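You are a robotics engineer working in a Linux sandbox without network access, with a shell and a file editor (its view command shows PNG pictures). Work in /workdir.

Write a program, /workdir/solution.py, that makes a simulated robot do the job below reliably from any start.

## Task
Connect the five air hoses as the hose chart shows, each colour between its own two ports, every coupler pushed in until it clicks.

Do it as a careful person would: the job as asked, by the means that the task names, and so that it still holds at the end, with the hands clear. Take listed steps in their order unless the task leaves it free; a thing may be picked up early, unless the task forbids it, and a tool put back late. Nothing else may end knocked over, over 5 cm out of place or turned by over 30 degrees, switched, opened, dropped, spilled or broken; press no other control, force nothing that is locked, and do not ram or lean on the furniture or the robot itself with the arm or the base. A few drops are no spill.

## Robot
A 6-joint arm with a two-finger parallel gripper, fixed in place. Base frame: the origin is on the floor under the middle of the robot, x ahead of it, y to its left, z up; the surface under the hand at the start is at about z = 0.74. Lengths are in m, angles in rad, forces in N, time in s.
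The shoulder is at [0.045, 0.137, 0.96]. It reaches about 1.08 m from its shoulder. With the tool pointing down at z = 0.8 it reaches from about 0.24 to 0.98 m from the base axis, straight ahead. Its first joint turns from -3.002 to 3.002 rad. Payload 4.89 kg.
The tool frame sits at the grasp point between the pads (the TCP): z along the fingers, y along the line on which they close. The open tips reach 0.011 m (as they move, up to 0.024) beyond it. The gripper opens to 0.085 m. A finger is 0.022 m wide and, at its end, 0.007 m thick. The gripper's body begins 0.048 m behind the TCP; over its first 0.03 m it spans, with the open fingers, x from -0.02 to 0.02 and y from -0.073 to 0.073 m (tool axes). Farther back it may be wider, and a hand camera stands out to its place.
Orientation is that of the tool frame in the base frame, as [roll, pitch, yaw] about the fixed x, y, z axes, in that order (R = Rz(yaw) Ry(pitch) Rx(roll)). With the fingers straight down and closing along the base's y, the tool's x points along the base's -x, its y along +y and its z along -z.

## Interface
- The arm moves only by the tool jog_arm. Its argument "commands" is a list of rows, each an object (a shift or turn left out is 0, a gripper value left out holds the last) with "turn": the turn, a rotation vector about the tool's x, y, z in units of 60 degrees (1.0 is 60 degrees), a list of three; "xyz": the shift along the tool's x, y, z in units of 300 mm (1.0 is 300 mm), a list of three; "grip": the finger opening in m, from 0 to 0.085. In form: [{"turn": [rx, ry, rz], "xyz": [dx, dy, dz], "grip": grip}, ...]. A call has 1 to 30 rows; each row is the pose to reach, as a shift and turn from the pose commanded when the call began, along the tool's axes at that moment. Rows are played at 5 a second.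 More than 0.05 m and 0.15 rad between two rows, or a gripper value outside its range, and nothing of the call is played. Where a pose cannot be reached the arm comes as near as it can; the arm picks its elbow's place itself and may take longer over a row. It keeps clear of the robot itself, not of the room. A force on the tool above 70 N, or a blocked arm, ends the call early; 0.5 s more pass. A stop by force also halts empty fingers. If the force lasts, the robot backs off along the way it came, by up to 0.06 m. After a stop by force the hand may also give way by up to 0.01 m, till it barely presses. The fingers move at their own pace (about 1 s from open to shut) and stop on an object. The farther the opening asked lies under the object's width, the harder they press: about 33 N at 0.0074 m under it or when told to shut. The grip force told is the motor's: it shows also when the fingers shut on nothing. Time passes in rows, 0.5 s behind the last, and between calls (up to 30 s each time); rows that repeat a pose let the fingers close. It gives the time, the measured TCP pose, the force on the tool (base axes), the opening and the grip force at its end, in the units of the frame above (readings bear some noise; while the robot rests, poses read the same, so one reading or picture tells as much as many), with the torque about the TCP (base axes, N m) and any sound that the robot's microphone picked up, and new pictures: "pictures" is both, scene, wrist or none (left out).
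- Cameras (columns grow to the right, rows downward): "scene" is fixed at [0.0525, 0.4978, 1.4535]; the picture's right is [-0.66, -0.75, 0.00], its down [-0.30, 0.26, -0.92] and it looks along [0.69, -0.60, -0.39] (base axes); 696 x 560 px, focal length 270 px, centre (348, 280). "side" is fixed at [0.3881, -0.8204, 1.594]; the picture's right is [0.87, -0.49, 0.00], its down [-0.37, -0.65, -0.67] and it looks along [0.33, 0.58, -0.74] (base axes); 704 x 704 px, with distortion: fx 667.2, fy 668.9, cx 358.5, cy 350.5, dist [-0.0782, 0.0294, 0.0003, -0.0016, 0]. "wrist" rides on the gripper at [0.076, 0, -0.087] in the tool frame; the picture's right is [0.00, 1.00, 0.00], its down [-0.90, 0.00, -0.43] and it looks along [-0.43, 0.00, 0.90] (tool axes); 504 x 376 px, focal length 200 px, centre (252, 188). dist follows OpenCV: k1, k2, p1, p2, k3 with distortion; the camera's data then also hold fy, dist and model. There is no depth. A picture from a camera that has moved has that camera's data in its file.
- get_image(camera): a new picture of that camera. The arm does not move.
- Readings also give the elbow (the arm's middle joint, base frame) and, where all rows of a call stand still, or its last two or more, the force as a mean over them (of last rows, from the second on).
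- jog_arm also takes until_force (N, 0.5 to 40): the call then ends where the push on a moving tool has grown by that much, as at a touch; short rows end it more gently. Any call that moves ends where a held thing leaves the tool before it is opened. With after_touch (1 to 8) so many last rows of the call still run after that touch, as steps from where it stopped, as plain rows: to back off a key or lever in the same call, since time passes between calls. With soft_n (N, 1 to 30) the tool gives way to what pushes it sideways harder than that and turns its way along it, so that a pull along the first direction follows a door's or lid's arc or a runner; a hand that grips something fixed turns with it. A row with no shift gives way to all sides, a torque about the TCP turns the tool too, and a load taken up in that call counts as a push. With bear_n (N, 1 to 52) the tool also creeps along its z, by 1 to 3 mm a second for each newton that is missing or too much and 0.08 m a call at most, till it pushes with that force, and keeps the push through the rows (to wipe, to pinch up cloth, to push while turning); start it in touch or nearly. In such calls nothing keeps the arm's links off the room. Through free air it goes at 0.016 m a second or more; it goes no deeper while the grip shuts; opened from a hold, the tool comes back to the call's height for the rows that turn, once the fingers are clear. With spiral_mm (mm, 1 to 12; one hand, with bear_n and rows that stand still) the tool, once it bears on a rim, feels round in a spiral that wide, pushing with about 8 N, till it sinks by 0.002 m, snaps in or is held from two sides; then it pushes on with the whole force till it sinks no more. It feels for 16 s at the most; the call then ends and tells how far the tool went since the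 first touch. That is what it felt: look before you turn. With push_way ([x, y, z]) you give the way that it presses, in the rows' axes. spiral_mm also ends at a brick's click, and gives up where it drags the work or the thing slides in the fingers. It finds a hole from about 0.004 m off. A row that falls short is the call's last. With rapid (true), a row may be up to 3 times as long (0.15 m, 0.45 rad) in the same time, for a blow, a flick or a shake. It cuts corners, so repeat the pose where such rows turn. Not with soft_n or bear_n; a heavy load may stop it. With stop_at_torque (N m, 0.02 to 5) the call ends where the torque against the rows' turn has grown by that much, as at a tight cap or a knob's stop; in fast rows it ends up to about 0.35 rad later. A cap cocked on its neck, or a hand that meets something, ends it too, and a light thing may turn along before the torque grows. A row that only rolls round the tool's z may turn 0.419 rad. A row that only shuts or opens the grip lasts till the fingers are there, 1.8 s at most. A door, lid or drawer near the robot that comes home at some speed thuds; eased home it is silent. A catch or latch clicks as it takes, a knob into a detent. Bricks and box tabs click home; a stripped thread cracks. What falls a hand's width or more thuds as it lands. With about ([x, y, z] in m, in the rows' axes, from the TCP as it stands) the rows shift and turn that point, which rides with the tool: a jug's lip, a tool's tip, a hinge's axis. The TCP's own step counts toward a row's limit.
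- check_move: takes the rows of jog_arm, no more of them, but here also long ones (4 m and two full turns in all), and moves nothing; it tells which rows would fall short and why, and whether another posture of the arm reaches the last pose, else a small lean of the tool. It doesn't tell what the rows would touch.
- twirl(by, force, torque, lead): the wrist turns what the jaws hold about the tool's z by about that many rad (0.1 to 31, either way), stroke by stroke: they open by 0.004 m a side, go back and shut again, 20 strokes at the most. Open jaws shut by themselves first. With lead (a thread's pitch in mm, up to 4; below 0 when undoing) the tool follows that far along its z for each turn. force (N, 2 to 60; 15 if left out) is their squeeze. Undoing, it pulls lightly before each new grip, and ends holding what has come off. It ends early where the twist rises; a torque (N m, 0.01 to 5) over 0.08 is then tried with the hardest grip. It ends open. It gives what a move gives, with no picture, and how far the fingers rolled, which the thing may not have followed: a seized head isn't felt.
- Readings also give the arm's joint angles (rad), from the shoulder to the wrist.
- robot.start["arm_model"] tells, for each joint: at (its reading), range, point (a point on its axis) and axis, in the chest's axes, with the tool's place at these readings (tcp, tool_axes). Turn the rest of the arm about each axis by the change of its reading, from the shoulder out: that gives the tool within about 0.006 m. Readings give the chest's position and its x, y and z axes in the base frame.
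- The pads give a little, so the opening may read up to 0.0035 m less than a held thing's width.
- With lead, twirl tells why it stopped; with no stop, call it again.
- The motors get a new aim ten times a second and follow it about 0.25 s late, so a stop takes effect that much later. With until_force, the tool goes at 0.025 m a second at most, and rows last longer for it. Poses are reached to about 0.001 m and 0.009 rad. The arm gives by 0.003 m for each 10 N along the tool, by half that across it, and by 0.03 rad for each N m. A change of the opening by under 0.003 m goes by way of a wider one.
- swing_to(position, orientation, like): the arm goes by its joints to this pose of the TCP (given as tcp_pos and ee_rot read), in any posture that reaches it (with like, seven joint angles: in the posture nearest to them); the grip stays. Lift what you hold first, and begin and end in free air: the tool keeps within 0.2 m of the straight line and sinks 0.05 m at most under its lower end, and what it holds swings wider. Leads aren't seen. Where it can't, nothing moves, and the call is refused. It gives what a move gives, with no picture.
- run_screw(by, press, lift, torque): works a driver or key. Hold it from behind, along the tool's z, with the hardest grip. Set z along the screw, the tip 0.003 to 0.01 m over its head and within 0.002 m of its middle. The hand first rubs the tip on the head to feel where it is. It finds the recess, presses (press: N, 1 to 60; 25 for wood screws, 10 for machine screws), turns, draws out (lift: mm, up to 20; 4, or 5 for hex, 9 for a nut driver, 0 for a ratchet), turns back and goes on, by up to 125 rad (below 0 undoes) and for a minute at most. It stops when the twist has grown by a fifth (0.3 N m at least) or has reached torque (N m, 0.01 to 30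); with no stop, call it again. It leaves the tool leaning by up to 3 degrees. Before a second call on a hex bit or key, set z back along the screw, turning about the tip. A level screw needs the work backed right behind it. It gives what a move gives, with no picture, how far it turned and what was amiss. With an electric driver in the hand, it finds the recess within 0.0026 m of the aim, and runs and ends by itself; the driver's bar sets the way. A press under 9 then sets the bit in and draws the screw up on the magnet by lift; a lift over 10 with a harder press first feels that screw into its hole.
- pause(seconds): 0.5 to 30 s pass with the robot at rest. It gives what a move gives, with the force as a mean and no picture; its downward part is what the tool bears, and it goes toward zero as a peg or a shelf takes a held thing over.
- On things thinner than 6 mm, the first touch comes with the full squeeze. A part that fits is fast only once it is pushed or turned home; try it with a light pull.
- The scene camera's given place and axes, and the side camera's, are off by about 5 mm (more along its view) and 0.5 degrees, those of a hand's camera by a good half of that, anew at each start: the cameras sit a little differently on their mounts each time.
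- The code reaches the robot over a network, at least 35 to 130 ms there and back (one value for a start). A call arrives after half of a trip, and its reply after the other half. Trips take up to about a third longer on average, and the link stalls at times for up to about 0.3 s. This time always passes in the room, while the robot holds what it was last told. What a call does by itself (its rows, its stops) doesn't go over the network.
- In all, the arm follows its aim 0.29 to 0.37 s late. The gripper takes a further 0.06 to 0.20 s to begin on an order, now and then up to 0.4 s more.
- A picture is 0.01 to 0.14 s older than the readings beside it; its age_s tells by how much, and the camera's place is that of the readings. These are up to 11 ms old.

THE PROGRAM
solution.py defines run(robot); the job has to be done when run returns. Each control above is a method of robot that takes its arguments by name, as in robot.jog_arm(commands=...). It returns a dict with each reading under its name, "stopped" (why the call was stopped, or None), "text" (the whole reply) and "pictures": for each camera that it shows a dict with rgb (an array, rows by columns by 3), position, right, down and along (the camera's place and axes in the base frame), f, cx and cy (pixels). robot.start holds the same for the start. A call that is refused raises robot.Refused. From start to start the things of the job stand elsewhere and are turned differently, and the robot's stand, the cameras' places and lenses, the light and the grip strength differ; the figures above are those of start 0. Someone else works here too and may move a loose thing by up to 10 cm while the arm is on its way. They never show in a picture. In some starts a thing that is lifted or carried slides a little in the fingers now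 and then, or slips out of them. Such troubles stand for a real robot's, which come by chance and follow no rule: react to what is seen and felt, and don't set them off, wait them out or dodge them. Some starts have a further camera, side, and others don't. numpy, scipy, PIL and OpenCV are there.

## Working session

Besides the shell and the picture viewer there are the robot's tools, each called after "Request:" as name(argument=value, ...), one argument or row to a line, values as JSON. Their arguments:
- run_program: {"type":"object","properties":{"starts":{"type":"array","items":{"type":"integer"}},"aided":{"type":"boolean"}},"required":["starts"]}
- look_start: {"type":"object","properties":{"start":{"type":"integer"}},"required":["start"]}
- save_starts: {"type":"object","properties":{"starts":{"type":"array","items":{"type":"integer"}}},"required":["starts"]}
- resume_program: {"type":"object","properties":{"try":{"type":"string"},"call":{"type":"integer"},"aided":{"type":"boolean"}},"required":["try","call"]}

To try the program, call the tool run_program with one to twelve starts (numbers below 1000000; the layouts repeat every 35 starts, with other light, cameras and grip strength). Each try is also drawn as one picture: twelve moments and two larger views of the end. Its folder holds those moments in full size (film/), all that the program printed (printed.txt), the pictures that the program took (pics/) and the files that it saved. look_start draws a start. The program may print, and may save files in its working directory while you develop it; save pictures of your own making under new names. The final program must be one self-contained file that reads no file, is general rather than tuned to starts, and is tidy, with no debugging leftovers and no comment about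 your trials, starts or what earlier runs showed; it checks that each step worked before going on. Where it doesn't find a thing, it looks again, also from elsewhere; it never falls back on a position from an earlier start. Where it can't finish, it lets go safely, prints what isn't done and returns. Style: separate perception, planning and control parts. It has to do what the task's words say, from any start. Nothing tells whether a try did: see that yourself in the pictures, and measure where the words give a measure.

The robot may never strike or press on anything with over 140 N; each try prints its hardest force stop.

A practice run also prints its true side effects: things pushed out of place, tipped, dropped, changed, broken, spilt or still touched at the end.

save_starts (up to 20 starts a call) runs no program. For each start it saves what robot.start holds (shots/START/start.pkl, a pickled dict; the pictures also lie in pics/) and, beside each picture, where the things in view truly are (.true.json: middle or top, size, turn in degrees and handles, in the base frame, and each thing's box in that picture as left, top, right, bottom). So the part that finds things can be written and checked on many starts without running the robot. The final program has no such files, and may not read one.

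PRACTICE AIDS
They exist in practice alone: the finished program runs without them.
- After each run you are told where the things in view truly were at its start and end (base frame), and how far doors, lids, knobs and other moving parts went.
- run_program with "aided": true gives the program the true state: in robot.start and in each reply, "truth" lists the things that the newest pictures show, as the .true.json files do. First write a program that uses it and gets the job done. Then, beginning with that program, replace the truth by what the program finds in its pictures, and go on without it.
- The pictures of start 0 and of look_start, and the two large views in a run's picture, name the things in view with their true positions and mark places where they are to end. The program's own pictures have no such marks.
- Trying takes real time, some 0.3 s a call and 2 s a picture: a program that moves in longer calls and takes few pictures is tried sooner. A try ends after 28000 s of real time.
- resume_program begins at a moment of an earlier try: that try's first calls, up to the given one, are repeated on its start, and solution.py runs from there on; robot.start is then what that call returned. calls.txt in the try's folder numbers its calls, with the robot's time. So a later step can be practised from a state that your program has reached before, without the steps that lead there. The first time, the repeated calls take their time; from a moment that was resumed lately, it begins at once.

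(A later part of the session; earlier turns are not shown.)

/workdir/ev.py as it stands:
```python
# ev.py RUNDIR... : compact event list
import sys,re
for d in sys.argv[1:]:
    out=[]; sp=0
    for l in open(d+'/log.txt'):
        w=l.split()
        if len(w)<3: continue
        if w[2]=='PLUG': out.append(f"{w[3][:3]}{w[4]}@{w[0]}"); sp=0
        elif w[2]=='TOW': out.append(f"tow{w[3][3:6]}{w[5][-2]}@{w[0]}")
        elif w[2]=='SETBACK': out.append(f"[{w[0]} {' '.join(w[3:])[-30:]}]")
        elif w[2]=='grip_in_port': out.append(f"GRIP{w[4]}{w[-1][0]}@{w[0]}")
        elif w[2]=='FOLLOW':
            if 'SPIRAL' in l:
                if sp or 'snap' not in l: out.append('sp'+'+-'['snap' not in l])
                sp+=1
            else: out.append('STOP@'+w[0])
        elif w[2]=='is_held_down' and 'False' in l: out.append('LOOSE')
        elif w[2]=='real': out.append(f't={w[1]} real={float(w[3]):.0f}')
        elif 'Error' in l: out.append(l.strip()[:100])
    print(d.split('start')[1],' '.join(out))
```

Request:
run_program(
  starts=[318,323,324,326,328,329,331,332,333,336,337,365],
)

```text
start 318: the program ran to its end; ended at 1485 s after 871 calls; force stops 12, the hardest at 88 N; side effects: none; picture: runs/030_start318/film.png
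truly, at the start (base frame, m): blue hose middle [0.551, -0.11, 0.744]; blue coupler middle [0.534, 0.042, 0.747], turned -173.0 degrees; blue coupler middle [0.567, -0.263, 0.747], turned -173.0 degrees; red hose middle [0.779, -0.178, 0.746]; red coupler middle [0.792, 0.028, 0.747], turned 162.0 degrees; red coupler middle [0.825, -0.375, 0.748], turned -64.0 degrees; yellow hose middle [0.716, -0.213, 0.744]; yellow coupler middle [0.68, 0.077, 0.747], turned -178.0 degrees; yellow coupler middle [0.806, -0.487, 0.747], turned -113.0 degrees; green hose middle [0.488, -0.369, 0.744]; green coupler middle [0.454, -0.189, 0.747], turned -170.0 degrees; green coupler middle [0.519, -0.55, 0.747], turned -170.0 degrees; black hose middle [0.744, -0.407, 0.743]; black coupler middle [0.787, -0.214, 0.747], turned 84.0 degrees; black coupler middle [0.705, -0.602, 0.747], turned 166.0 degrees
truly, at the end (base frame, m): blue hose middle [0.637, -0.192, 0.888]; blue coupler middle [0.626, -0.15, 0.805], turned 2.0 degrees; blue coupler middle [0.627, -0.218, 0.805], turned 137.0 degrees; red hose middle [0.658, -0.152, 0.893]; red coupler middle [0.627, -0.04, 0.805], turned 0.0 degrees; red coupler middle [0.626, -0.254, 0.805], turned 139.0 degrees; yellow hose middle [0.642, -0.106, 0.892]; yellow coupler middle [0.627, -0.326, 0.805], turned -45.0 degrees; yellow coupler middle [0.627, 0.07, 0.805], turned -90.0 degrees; green hose middle [0.643, -0.35, 0.896]; green coupler middle [0.627, -0.29, 0.805], turned 17.0 degrees; green coupler middle [0.627, -0.435, 0.805], turned -134.0 degrees; black hose middle [0.652, -0.439, 0.894]; black coupler middle [0.626, -0.362, 0.805], turned 46.0 degrees; black coupler middle [0.627, -0.545, 0.805], turned -179.0 degrees

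start 323: the program ran to its end; ended at 1212 s after 699 calls; force stops 0; side effects: none; picture: runs/030_start323/film.png
truly, at the start (base frame, m): blue hose middle [0.594, -0.095, 0.744]; blue coupler middle [0.565, 0.056, 0.747], turned -169.0 degrees; blue coupler middle [0.622, -0.246, 0.747], turned -168.0 degrees; red hose middle [0.877, -0.184, 0.743]; red coupler middle [0.875, 0.025, 0.747], turned 178.0 degrees; red coupler middle [0.878, -0.392, 0.747], turned 178.0 degrees; yellow hose middle [0.8, -0.203, 0.743]; yellow coupler middle [0.827, 0.089, 0.747], turned 173.0 degrees; yellow coupler middle [0.771, -0.495, 0.747], turned 173.0 degrees; green hose middle [0.548, -0.297, 0.744]; green coupler middle [0.545, -0.113, 0.747], turned -179.0 degrees; green coupler middle [0.55, -0.48, 0.747], turned -180.0 degrees; black hose middle [0.842, -0.275, 0.743]; black coupler middle [0.863, -0.078, 0.747], turned 172.0 degrees; black coupler middle [0.819, -0.473, 0.747], turned 172.0 degrees
truly, at the end (base frame, m): blue hose middle [0.685, -0.142, 0.888]; blue coupler middle [0.676, -0.1, 0.805], turned 0.0 degrees; blue coupler middle [0.677, -0.168, 0.805], turned 155.0 degrees; red hose middle [0.71, -0.11, 0.887]; red coupler middle [0.677, 0.01, 0.805], turned 0.0 degrees; red coupler middle [0.677, -0.204, 0.805], turned 136.0 degrees; yellow hose middle [0.668, -0.106, 0.826]; yellow coupler middle [0.677, -0.276, 0.805], turned 1.0 degrees; yellow coupler middle [0.677, 0.12, 0.805], turned 44.0 degrees; green hose middle [0.688, -0.301, 0.897]; green coupler middle [0.677, -0.24, 0.805], turned 45.0 degrees; green coupler middle [0.677, -0.385, 0.805], turned -179.0 degrees; black hose middle [0.701, -0.39, 0.896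]; black coupler middle [0.677, -0.312, 0.805], turned 46.0 degrees; black coupler middle [0.677, -0.495, 0.805], turned -179.0 degrees

start 324: the program ran to its end; ended at 1075 s after 614 calls; force stops 0; side effects: none; picture: runs/030_start324/film.png
truly, at the start (base frame, m): blue hose middle [0.572, -0.214, 0.746]; blue coupler middle [0.516, -0.072, 0.747], turned -102.0 degrees; blue coupler middle [0.612, -0.363, 0.747], turned -160.0 degrees; red hose middle [0.788, -0.208, 0.743]; red coupler middle [0.803, -0.001, 0.747], turned 175.0 degrees; red coupler middle [0.735, -0.408, 0.747], turned 152.0 degrees; yellow hose middle [0.807, -0.199, 0.743]; yellow coupler middle [0.837, 0.093, 0.747], turned 172.0 degrees; yellow coupler middle [0.743, -0.484, 0.747], turned 157.0 degrees; green hose middle [0.563, -0.225, 0.744]; green coupler middle [0.582, -0.043, 0.747], turned 177.0 degrees; green coupler middle [0.54, -0.407, 0.747], turned 175.0 degrees; black hose middle [0.823, -0.391, 0.744]; black coupler middle [0.886, -0.203, 0.747], turned 158.0 degrees; black coupler middle [0.758, -0.579, 0.747], turned 158.0 degrees
truly, at the end (base frame, m): blue hose middle [0.696, -0.14, 0.884]; blue coupler middle [0.676, -0.1, 0.805], turned -1.0 degrees; blue coupler middle [0.677, -0.168, 0.805], turned 154.0 degrees; red hose middle [0.705, -0.107, 0.894]; red coupler middle [0.677, 0.01, 0.805], turned -1.0 degrees; red coupler middle [0.677, -0.204, 0.805], turned 136.0 degrees; yellow hose middle [0.704, -0.059, 0.902]; yellow coupler middle [0.677, -0.276, 0.805], turned 1.0 degrees; yellow coupler middle [0.677, 0.12, 0.805], turned -137.0 degrees; green hose middle [0.69, -0.3, 0.896]; green coupler middle [0.677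, -0.24, 0.805], turned 45.0 degrees; green coupler middle [0.677, -0.385, 0.805], turned 180.0 degrees; black hose middle [0.692, -0.414, 0.9]; black coupler middle [0.677, -0.312, 0.805], turned -1.0 degrees; black coupler middle [0.677, -0.495, 0.805], turned 134.0 degrees

start 326: the program ran to its end; ended at 1009 s after 614 calls; force stops 0; side effects: none; picture: runs/030_start326/film.png
truly, at the start (base frame, m): blue hose middle [0.62, -0.117, 0.746]; blue coupler middle [0.571, 0.028, 0.747], turned -170.0 degrees; blue coupler middle [0.676, -0.261, 0.748], turned -69.0 degrees; red hose middle [0.905, -0.07, 0.743]; red coupler middle [0.911, 0.136, 0.747], turned 165.0 degrees; red coupler middle [0.947, -0.272, 0.747], turned -166.0 degrees; yellow hose middle [0.812, -0.098, 0.743]; yellow coupler middle [0.785, 0.195, 0.747], turned -180.0 degrees; yellow coupler middle [0.837, -0.39, 0.747], turned 179.0 degrees; green hose middle [0.638, -0.191, 0.744]; green coupler middle [0.634, -0.008, 0.747], turned -177.0 degrees; green coupler middle [0.632, -0.374, 0.747], turned 180.0 degrees; black hose middle [0.811, -0.343, 0.745]; black coupler middle [0.847, -0.149, 0.748], turned -111.0 degrees; black coupler middle [0.798, -0.541, 0.747], turned 172.0 degrees
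truly, at the end (base frame, m): blue hose middle [0.733, -0.093, 0.887]; blue coupler middle [0.726, -0.05, 0.805], turned 45.0 degrees; blue coupler middle [0.727, -0.118, 0.805], turned 72.0 degrees; red hose middle [0.755, -0.06, 0.889]; red coupler middle [0.727, 0.06, 0.805], turned 1.0 degrees; red coupler middle [0.727, -0.154, 0.805], turned 137.0 degrees; yellow hose middle [0.719, -0.02, 0.847]; yellow coupler middle [0.726, -0.226, 0.805], turned 1.0 degrees; yellow coupler middle [0.727, 0.17, 0.805], turned -169.0 degrees; green hose middle [0.738, -0.25, 0.897]; green coupler middle [0.727, -0.19, 0.805], turned 42.0 degrees; green coupler middle [0.727, -0.335, 0.805], turned -180.0 degrees; black hose middle [0.748, -0.342, 0.897]; black coupler middle [0.727, -0.262, 0.805], turned 42.0 degrees; black coupler middle [0.727, -0.445, 0.805], turned -179.0 degrees

start 328: the program ran to its end; ended at 1330 s after 777 calls; force stops 0; side effects: none; picture: runs/030_start328/film.png
truly, at the start (base frame, m): blue hose middle [0.574, -0.101, 0.744]; blue coupler middle [0.53, 0.047, 0.747], turned -163.0 degrees; blue coupler middle [0.617, -0.248, 0.747], turned -163.0 degrees; red hose middle [0.816, -0.185, 0.743]; red coupler middle [0.83, 0.023, 0.747], turned 174.0 degrees; red coupler middle [0.778, -0.389, 0.747], turned 160.0 degrees; yellow hose middle [0.753, -0.25, 0.743]; yellow coupler middle [0.743, 0.043, 0.747], turned 180.0 degrees; yellow coupler middle [0.76, -0.544, 0.747], turned -180.0 degrees; green hose middle [0.608, -0.399, 0.744]; green coupler middle [0.564, -0.221, 0.747], turned -166.0 degrees; green coupler middle [0.656, -0.576, 0.748], turned -76.0 degrees; black hose middle [0.815, -0.287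, 0.744]; black coupler middle [0.851, -0.092, 0.747], turned 164.0 degrees; black coupler middle [0.779, -0.483, 0.747], turned 167.0 degrees
truly, at the end (base frame, m): blue hose middle [0.692, -0.144, 0.886]; blue coupler middle [0.676, -0.1, 0.805], turned 0.0 degrees; blue coupler middle [0.678, -0.168, 0.805], turned 110.0 degrees; red hose middle [0.705, -0.107, 0.895]; red coupler middle [0.677, 0.01, 0.805], turned -1.0 degrees; red coupler middle [0.677, -0.204, 0.805], turned 134.0 degrees; yellow hose middle [0.697, -0.059, 0.899]; yellow coupler middle [0.677, -0.276, 0.805], turned 1.0 degrees; yellow coupler middle [0.677, 0.12, 0.805], turned -178.0 degrees; green hose middle [0.696, -0.32, 0.896]; green coupler middle [0.677, -0.24, 0.805], turned 4.0 degrees; green coupler middle [0.677, -0.385, 0.805], turned 122.0 degrees; black hose middle [0.7, -0.392, 0.896]; black coupler middle [0.677, -0.312, 0.805], turned 26.0 degrees; black coupler middle [0.677, -0.495, 0.805], turned -180.0 degrees

start 329: the program ran to its end; ended at 1178 s after 672 calls; force stops 0; side effects: none; picture: runs/030_start329/film.png
truly, at the start (base frame, m): blue hose middle [0.655, -0.062, 0.744]; blue coupler middle [0.631, 0.089, 0.747], turned -170.0 degrees; blue coupler middle [0.678, -0.214, 0.747], turned -170.0 degrees; red hose middle [0.856, -0.165, 0.743]; red coupler middle [0.876, 0.042, 0.747], turned 172.0 degrees; red coupler middle [0.835, -0.373, 0.747], turned 172.0 degrees; yellow hose middle [0.804, -0.294, 0.743]; yellow coupler middle [0.818, -0.002, 0.747], turned 174.0 degrees; yellow coupler middle [0.741, -0.579, 0.747], turned 160.0 degrees; green hose middle [0.598, -0.202, 0.744]; green coupler middle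 [0.589, -0.018, 0.747], turned -178.0 degrees; green coupler middle [0.606, -0.385, 0.747], turned -178.0 degrees; black hose middle [0.868, -0.387, 0.743]; black coupler middle [0.866, -0.188, 0.747], turned 178.0 degrees; black coupler middle [0.869, -0.585, 0.747], turned 179.0 degrees
truly, at the end (base frame, m): blue hose middle [0.737, -0.144, 0.887]; blue coupler middle [0.726, -0.1, 0.805], turned 1.0 degrees; blue coupler middle [0.727, -0.168, 0.805], turned 114.0 degrees; red hose middle [0.757, -0.108, 0.89]; red coupler middle [0.727, 0.01, 0.805], turned 0.0 degrees; red coupler middle [0.726, -0.204, 0.805], turned 138.0 degrees; yellow hose middle [0.74, -0.057, 0.875]; yellow coupler middle [0.726, -0.276, 0.805], turned 2.0 degrees; yellow coupler middle [0.727, 0.12, 0.805], turned -137.0 degrees; green hose middle [0.738, -0.301, 0.897]; green coupler middle [0.727, -0.24, 0.805], turned 43.0 degrees; green coupler middle [0.727, -0.385, 0.805], turned -179.0 degrees; black hose middle [0.74, -0.417, 0.899]; black coupler middle [0.727, -0.312, 0.805], turned 0.0 degrees; black coupler middle [0.727, -0.495, 0.805], turned 133.0 degrees

start 331: the program ran to its end; ended at 1046 s after 641 calls; force stops 0; side effects: none; picture: runs/030_start331/film.png
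truly, at the start (base frame, m): blue hose middle [0.647, -0.218, 0.744]; blue coupler middle [0.646, -0.065, 0.747], turned -179.0 degrees; blue coupler middle [0.647, -0.372, 0.747], turned -179.0 degrees; red hose middle [0.84, -0.301, 0.743]; red coupler middle [0.839, -0.093, 0.747], turned 174.0 degrees; red coupler middle [0.868, -0.507, 0.747], turned -170.0 degrees; yellow hose middle [0.795, -0.282, 0.743]; yellow coupler middle [0.791, 0.011, 0.747], turned 178.0 degrees; yellow coupler middle [0.796, -0.576, 0.747], turned 179.0 degrees; green hose middle [0.613, -0.44, 0.744]; green coupler middle [0.555, -0.266, 0.747], turned -162.0 degrees; green coupler middle [0.668, -0.615, 0.747], turned -162.0 degrees; black hose middle [0.84, -0.446, 0.746]; black coupler middle [0.88, -0.252, 0.748], turned 170.0 degrees; black coupler middle [0.828, -0.642, 0.748], turned 5.0 degrees
truly, at the end (base frame, m): blue hose middle [0.735, -0.221, 0.886]; blue coupler middle [0.726, -0.2, 0.805], turned 46.0 degrees; blue coupler middle [0.727, -0.268, 0.805], turned -178.0 degrees; red hose middle [0.743, -0.208, 0.899]; red coupler middle [0.727, -0.09, 0.805], turned 0.0 degrees; red coupler middle [0.726, -0.304, 0.805], turned 136.0 degrees; yellow hose middle [0.72, -0.201, 0.833]; yellow coupler middle [0.726, -0.376, 0.805], turned 0.0 degrees; yellow coupler middle [0.727, 0.02, 0.805], turned 91.0 degrees; green hose middle [0.751, -0.427, 0.889]; green coupler middle [0.727, -0.34, 0.805], turned 0.0 degrees; green coupler middle [0.727, -0.485, 0.805], turned 141.0 degrees; black hose middle [0.744, -0.515, 0.899]; black coupler middle [0.726, -0.412, 0.805], turned -45.0 degrees; black coupler middle [0.726, -0.595, 0.806], turned 171.0 degrees

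start 332: the program ran to its end; ended at 1065 s after 624 calls; force stops 0; side effects: none; picture: runs/030_start332/film.png
truly, at the start (base frame, m): blue hose middle [0.605, -0.093, 0.744]; blue coupler middle [0.545, 0.049, 0.747], turned -156.0 degrees; blue coupler middle [0.665, -0.234, 0.747], turned -156.0 degrees; red hose middle [0.951, -0.182, 0.743]; red coupler middle [0.934, 0.025, 0.747], turned -178.0 degrees; red coupler middle [0.967, -0.39, 0.747], turned -178.0 degrees; yellow hose middle [0.871, -0.168, 0.744]; yellow coupler middle [0.81, 0.119, 0.747], turned -165.0 degrees; yellow coupler middle [0.935, -0.453, 0.747], turned -174.0 degrees; green hose middle [0.584, -0.237, 0.744]; green coupler middle [0.578, -0.053, 0.747], turned -179.0 degrees; green coupler middle [0.587, -0.42, 0.747], turned -179.0 degrees; black hose middle [0.868, -0.318, 0.743]; black coupler middle [0.916, -0.126, 0.747], turned 167.0 degrees; black coupler middle [0.824, -0.512, 0.747], turned 169.0 degrees
truly, at the end (base frame, m): blue hose middle [0.734, -0.07, 0.886]; blue coupler middle [0.725, -0.05, 0.805], turned 47.0 degrees; blue coupler middle [0.727, -0.118, 0.805], turned -179.0 degrees; red hose middle [0.759, -0.059, 0.886]; red coupler middle [0.727, 0.06, 0.805], turned -1.0 degrees; red coupler middle [0.727, -0.154, 0.805], turned 136.0 degrees; yellow hose middle [0.719, -0.051, 0.846]; yellow coupler middle [0.727, -0.226, 0.805], turned 0.0 degrees; yellow coupler middle [0.727, 0.17, 0.805], turned 60.0 degrees; green hose middle [0.749, -0.255, 0.895]; green coupler middle [0.727, -0.19, 0.805], turned 47.0 degrees; green coupler middle [0.727, -0.335, 0.805], turned 180.0 degrees; black hose middle [0.755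, -0.342, 0.894]; black coupler middle [0.727, -0.262, 0.805], turned 29.0 degrees; black coupler middle [0.727, -0.445, 0.805], turned 180.0 degrees

start 333: the program ran to its end; ended at 1031 s after 613 calls; force stops 0; side effects: none; picture: runs/030_start333/film.png
truly, at the start (base frame, m): blue hose middle [0.515, -0.11, 0.744]; blue coupler middle [0.492, 0.041, 0.747], turned -171.0 degrees; blue coupler middle [0.537, -0.262, 0.747], turned -171.0 degrees; red hose middle [0.817, -0.086, 0.743]; red coupler middle [0.874, 0.114, 0.747], turned 162.0 degrees; red coupler middle [0.764, -0.288, 0.747], turned 162.0 degrees; yellow hose middle [0.749, -0.074, 0.743]; yellow coupler middle [0.747, 0.22, 0.747], turned 177.0 degrees; yellow coupler middle [0.749, -0.367, 0.747], turned 178.0 degrees; green hose middle [0.561, -0.186, 0.744]; green coupler middle [0.569, -0.003, 0.747], turned 177.0 degrees; green coupler middle [0.552, -0.37, 0.747], turned 177.0 degrees; black hose middle [0.807, -0.222, 0.744]; black coupler middle [0.795, -0.027, 0.748], turned -77.0 degrees; black coupler middle [0.785, -0.419, 0.747], turned 168.0 degrees
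truly, at the end (base frame, m): blue hose middle [0.695, -0.091, 0.884]; blue coupler middle [0.676, -0.05, 0.805], turned -1.0 degrees; blue coupler middle [0.677, -0.118, 0.805], turned 147.0 degrees; red hose middle [0.704, -0.06, 0.891]; red coupler middle [0.677, 0.06, 0.805], turned -1.0 degrees; red coupler middle [0.677, -0.154, 0.805], turned 137.0 degrees; yellow hose middle [0.702, -0.008, 0.898]; yellow coupler middle [0.677, -0.226, 0.805], turned 1.0 degrees; yellow coupler middle [0.677, 0.17, 0.805], turned -156.0 degrees; green hose middle [0.687, -0.251, 0.897]; green coupler middle [0.677, -0.19, 0.805], turned 40.0 degrees; green coupler middle [0.677, -0.335, 0.805], turned -178.0 degrees; black hose middle [0.698, -0.34, 0.897]; black coupler middle [0.678, -0.262, 0.807], turned 85.0 degrees; black coupler middle [0.677, -0.445, 0.805], turned -179.0 degrees

start 336: the program ran to its end; ended at 1203 s after 656 calls; force stops 0; side effects: none; picture: runs/030_start336/film.png
truly, at the start (base frame, m): blue hose middle [0.574, -0.115, 0.744]; blue coupler middle [0.544, 0.036, 0.747], turned -168.0 degrees; blue coupler middle [0.603, -0.265, 0.747], turned -168.0 degrees; red hose middle [0.809, -0.201, 0.745]; red coupler middle [0.824, 0.007, 0.747], turned 171.0 degrees; red coupler middle [0.781, -0.408, 0.748], turned -100.0 degrees; yellow hose middle [0.787, -0.246, 0.744]; yellow coupler middle [0.759, 0.044, 0.747], turned 177.0 degrees; yellow coupler middle [0.882, -0.516, 0.747], turned -129.0 degrees; green hose middle [0.559, -0.381, 0.744]; green coupler middle [0.52, -0.202, 0.747], turned -168.0 degrees; green coupler middle [0.596, -0.561, 0.747], turned -168.0 degrees; black hose middle [0.8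, -0.405, 0.743]; black coupler middle [0.825, -0.208, 0.747], turned 171.0 degrees; black coupler middle [0.773, -0.602, 0.747], turned 168.0 degrees
truly, at the end (base frame, m): blue hose middle [0.685, -0.194, 0.887]; blue coupler middle [0.676, -0.15, 0.805], turned -1.0 degrees; blue coupler middle [0.677, -0.218, 0.805], turned 113.0 degrees; red hose middle [0.7, -0.156, 0.897]; red coupler middle [0.677, -0.04, 0.805], turned -1.0 degrees; red coupler middle [0.676, -0.254, 0.805], turned 138.0 degrees; yellow hose middle [0.668, -0.138, 0.847]; yellow coupler middle [0.677, 0.07, 0.805], turned 0.0 degrees; yellow coupler middle [0.677, -0.326, 0.805], turned -180.0 degrees; green hose middle [0.685, -0.352, 0.897]; green coupler middle [0.677, -0.29, 0.805], turned 64.0 degrees; green coupler middle [0.677, -0.435, 0.805], turned -179.0 degrees; black hose middle [0.694, -0.439, 0.897]; black coupler middle [0.676, -0.362, 0.805], turned 44.0 degrees; black coupler middle [0.676, -0.545, 0.805], turned -176.0 degrees

start 337: the program ran to its end; ended at 1154 s after 657 calls; force stops 0; side effects: none; picture: runs/030_start337/film.png
truly, at the start (base frame, m): blue hose middle [0.508, -0.11, 0.744]; blue coupler middle [0.509, 0.042, 0.747], turned -178.0 degrees; blue coupler middle [0.483, -0.261, 0.747], turned 163.0 degrees; red hose middle [0.865, -0.112, 0.747]; red coupler middle [0.87, 0.094, 0.747], turned 172.0 degrees; red coupler middle [0.906, -0.316, 0.747], turned 13.0 degrees; yellow hose middle [0.784, -0.124, 0.743]; yellow coupler middle [0.766, 0.169, 0.747], turned -178.0 degrees; yellow coupler middle [0.8, -0.417, 0.747], turned -178.0 degrees; green hose middle [0.542, -0.245, 0.744]; green coupler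 middle [0.552, -0.061, 0.747], turned 169.0 degrees; green coupler middle [0.529, -0.428, 0.747], turned 170.0 degrees; black hose middle [0.86, -0.199, 0.745]; black coupler middle [0.84, -0.002, 0.748], turned -98.0 degrees; black coupler middle [0.87, -0.397, 0.747], turned -179.0 degrees
truly, at the end (base frame, m): blue hose middle [0.684, -0.021, 0.886]; blue coupler middle [0.676, 0.0, 0.805], turned 43.0 degrees; blue coupler middle [0.677, -0.068, 0.805], turned 179.0 degrees; red hose middle [0.697, -0.004, 0.899]; red coupler middle [0.677, 0.11, 0.805], turned -136.0 degrees; red coupler middle [0.677, -0.104, 0.805], turned -88.0 degrees; yellow hose middle [0.695, 0.038, 0.913]; yellow coupler middle [0.676, -0.176, 0.805], turned 1.0 degrees; yellow coupler middle [0.676, 0.22, 0.805], turned -178.0 degrees; green hose middle [0.69, -0.201, 0.897]; green coupler middle [0.677, -0.14, 0.806], turned 44.0 degrees; green coupler middle [0.676, -0.285, 0.805], turned -178.0 degrees; black hose middle [0.699, -0.292, 0.896]; black coupler middle [0.677, -0.212, 0.805], turned 41.0 degrees; black coupler middle [0.676, -0.395, 0.805], turned -179.0 degrees

start 365: the program ran to its end; ended at 1221 s after 726 calls; force stops 0; side effects: none; picture: runs/030_start365/film.png
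truly, at the start (base frame, m): blue hose middle [0.593, -0.229, 0.744]; blue coupler middle [0.618, -0.078, 0.747], turned 171.0 degrees; blue coupler middle [0.566, -0.381, 0.747], turned 171.0 degrees; red hose middle [0.849, -0.133, 0.745]; red coupler middle [0.867, 0.073, 0.747], turned 160.0 degrees; red coupler middle [0.868, -0.339, 0.747], turned -159.0 degrees; yellow hose middle [0.808, -0.328, 0.743]; yellow coupler middle [0.895, -0.05, 0.747], turned 152.0 degrees; yellow coupler middle [0.747, -0.614, 0.747], turned 164.0 degrees; green hose middle [0.635, -0.415, 0.744]; green coupler middle [0.624, -0.232, 0.747], turned -177.0 degrees; green coupler middle [0.643, -0.598, 0.747], turned -177.0 degrees; black hose middle [0.899, -0.281, 0.746]; black coupler middle [0.945, -0.089, 0.747], turned -12.0 degrees; black coupler middle [0.846, -0.472, 0.747], turned 165.0 degrees
truly, at the end (base frame, m): blue hose middle [0.735, -0.171, 0.887]; blue coupler middle [0.726, -0.15, 0.806], turned 44.0 degrees; blue coupler middle [0.727, -0.218, 0.805], turned -180.0 degrees; red hose middle [0.754, -0.16, 0.889]; red coupler middle [0.727, -0.04, 0.805], turned 0.0 degrees; red coupler middle [0.726, -0.254, 0.805], turned 136.0 degrees; yellow hose middle [0.717, -0.119, 0.841]; yellow coupler middle [0.726, -0.326, 0.805], turned 45.0 degrees; yellow coupler middle [0.726, 0.07, 0.805], turned 179.0 degrees; green hose middle [0.732, -0.353, 0.899]; green coupler middle [0.727, -0.29, 0.805], turned 42.0 degrees; green coupler middle [0.727, -0.435, 0.805], turned -178.0 degrees; black hose middle [0.738, -0.436, 0.896]; black coupler middle [0.727, -0.362, 0.805], turned 12.0 degrees; black coupler middle [0.727, -0.545, 0.805], turned 136.0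 degrees
```

```bash
cd /workdir && ls && ls runs | tail -15 && wc -l src/* && python ev.py runs/030_* | cut -c1-200 | head -120
```

```text
boxes.py
build.sh
clouds.pkl
cr.py
ct.py
d1.py
d2.py
d3.py
dev_e1.py
dev_e10.py
dev_e11.py
dev_e12.py
dev_e2.py
dev_e3.py
dev_e4.py
dev_e5.py
dev_e6.py
dev_e7.py
dev_e8.py
dev_e9.py
dev_log.py
dev_run.py
dev_survey.py
dev_x1.py
dev_x2.py
dl.py
ed.py
ev.py
exp_lib.py
inks
lay.pkl
lay.py
lines.pkl
lines2.pkl
mo.py
mont.py
paths.pkl
pics
runs
sh.py
shots
show.py
sl.py
sol.py
solution.py
src
src_028
src_029
src_old
start0
surv.pkl
t.py
t10.py
t11.py
t12.py
t13.py
t14.py
t15.py
t16.py
t17.py
t18.py
t19.py
t2.py
t20.py
t21.py
t22.py
t23.py
t24.py
t25.py
t26.py
t27.py
t28.py
t29.py
t3.py
t30.py
t31.py
t32.py
t33.py
t34.py
t35.py
t36.py
t37.py
t38.py
t4.py
t5.py
t6.py
t7.py
t8.py
t9.py
t_chart.py
t_find.py
t_rig.py
tr.py
v
xl.sh
029_start320
029_start325
029_start330
030_start318
030_start323
030_start324
030_start326
030_start328
030_start329
030_start331
030_start332
030_start333
030_start336
030_start337
030_start365
   139 src/10_head.py
    26 src/15_hand.py
   183 src/20_view.py
    88 src/25_chart.py
    84 src/28_trace.py
   235 src/30_hose.py
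    84 src/50_kin.py
    71 src/53_scene.py
   491 src/55_plan.py
    92 src/70_arm.py
   452 src/80_job.py
  1945 total
318 towyel7@39 towred7@71 bla9@131 [175  finger came down on something] [215  finger came down on something] [255  finger came down on something] GRIP9T@261 bla9@269 bla7@312 sp- STOP@331 STOP@332 STO
323 towyel7@39 towred7@72 bla9@131 bla7@173 towred7@206 blu2@263 blu3@300 gre8@364 gre5@406 red1@472 red4@509 yel6@573 [602 there is no way to the coupler] GRIP6T@624 yel6@633 yel0@670 t=1212 real=165
324 towyel7@39 towred7@72 bla7@132 bla9@173 blu2@240 blu3@277 gre8@337 gre5@374 red1@439 red4@477 yel6@544 yel0@585 t=1075 real=1446
326 towyel7@39 towred7@72 bla9@128 bla7@167 blu2@224 blu3@270 gre8@332 gre5@373 red1@439 red4@478 yel6@540 yel0@579 t=1009 real=1396
328 towyel7@39 towred7@72 bla9@132 [173  finger came down on something] [213  finger came down on something] [253  finger came down on something] GRIP9T@259 bla9@267 bla7@312 blu2@374 blu3@411 gre5@47
329 towyel7@39 STOP@47 towred7@73 bla7@132 [166 r is not where it was expected] GRIP7T@188 bla7@196 bla9@239 blu2@302 blu3@341 gre8@403 gre5@441 red1@502 red4@537 yel6@601 yel0@643 t=1177 real=1600
331 towyel7@39 towred7@72 bla7@132 bla9@170 sp- blu3@248 blu2@292 gre5@356 gre8@391 red1@465 red4@502 yel6@564 yel0@610 t=1046 real=1417
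332 towyel7@39 towred7@71 bla9@131 bla7@170 towyel7@205 blu3@262 blu2@303 gre8@361 gre5@396 red1@460 red4@497 yel6@558 yel0@597 t=1065 real=1493
333 towyel7@39 towred7@72 bla9@131 bla7@168 sp- blu2@244 blu3@281 gre8@343 gre5@382 red1@446 red4@483 yel6@544 yel0@582 t=1030 real=1405
336 towyel7@39 towred7@72 bla9@132 [161 there is no way to the coupler] GRIP9T@183 bla9@191 bla7@235 blu2@295 blu3@332 gre8@392 gre5@429 red1@494 red4@533 yel0@595 yel6@629 t=1203 real=1618
337 towyel7@39 towred7@72 bla9@132 bla7@173 towred7@211 blu3@268 blu2@311 gre8@377 gre5@414 sp- red1@483 red4@521 yel6@585 yel0@626 t=1154 real=1553
365 towyel7@39 STOP@48 towred7@78 towER3@110 towER1@143 bla9@229 bla7@273 blu3@345 blu2@386 gre8@450 gre5@489 red1@553 red4@592 yel6@658 yel0@695 t=1221 real=1674
```

```bash
cd /workdir && python ev.py runs/030_start318 runs/030_start328
```

```text
318 towyel7@39 towred7@71 bla9@131 [175  finger came down on something] [215  finger came down on something] [255  finger came down on something] GRIP9T@261 bla9@269 bla7@312 sp- STOP@331 STOP@332 STOP@333 sp- STOP@340 STOP@341 STOP@342 sp- STOP@351 STOP@352 STOP@353 sp- STOP@357 [358 ped while it carried a coupler] STOP@359 bla7@401 towred7@435 blu2@492 blu3@529 gre8@591 gre5@635 red1@696 red4@733 yel6@796 yel0@838 t=1485 real=2042
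328 towyel7@39 towred7@72 bla9@132 [173  finger came down on something] [213  finger came down on something] [253  finger came down on something] GRIP9T@259 bla9@267 bla7@312 blu2@374 blu3@411 gre5@476 sp- gre8@534 red1@602 red4@641 yel6@703 yel0@742 t=1330 real=1797
```

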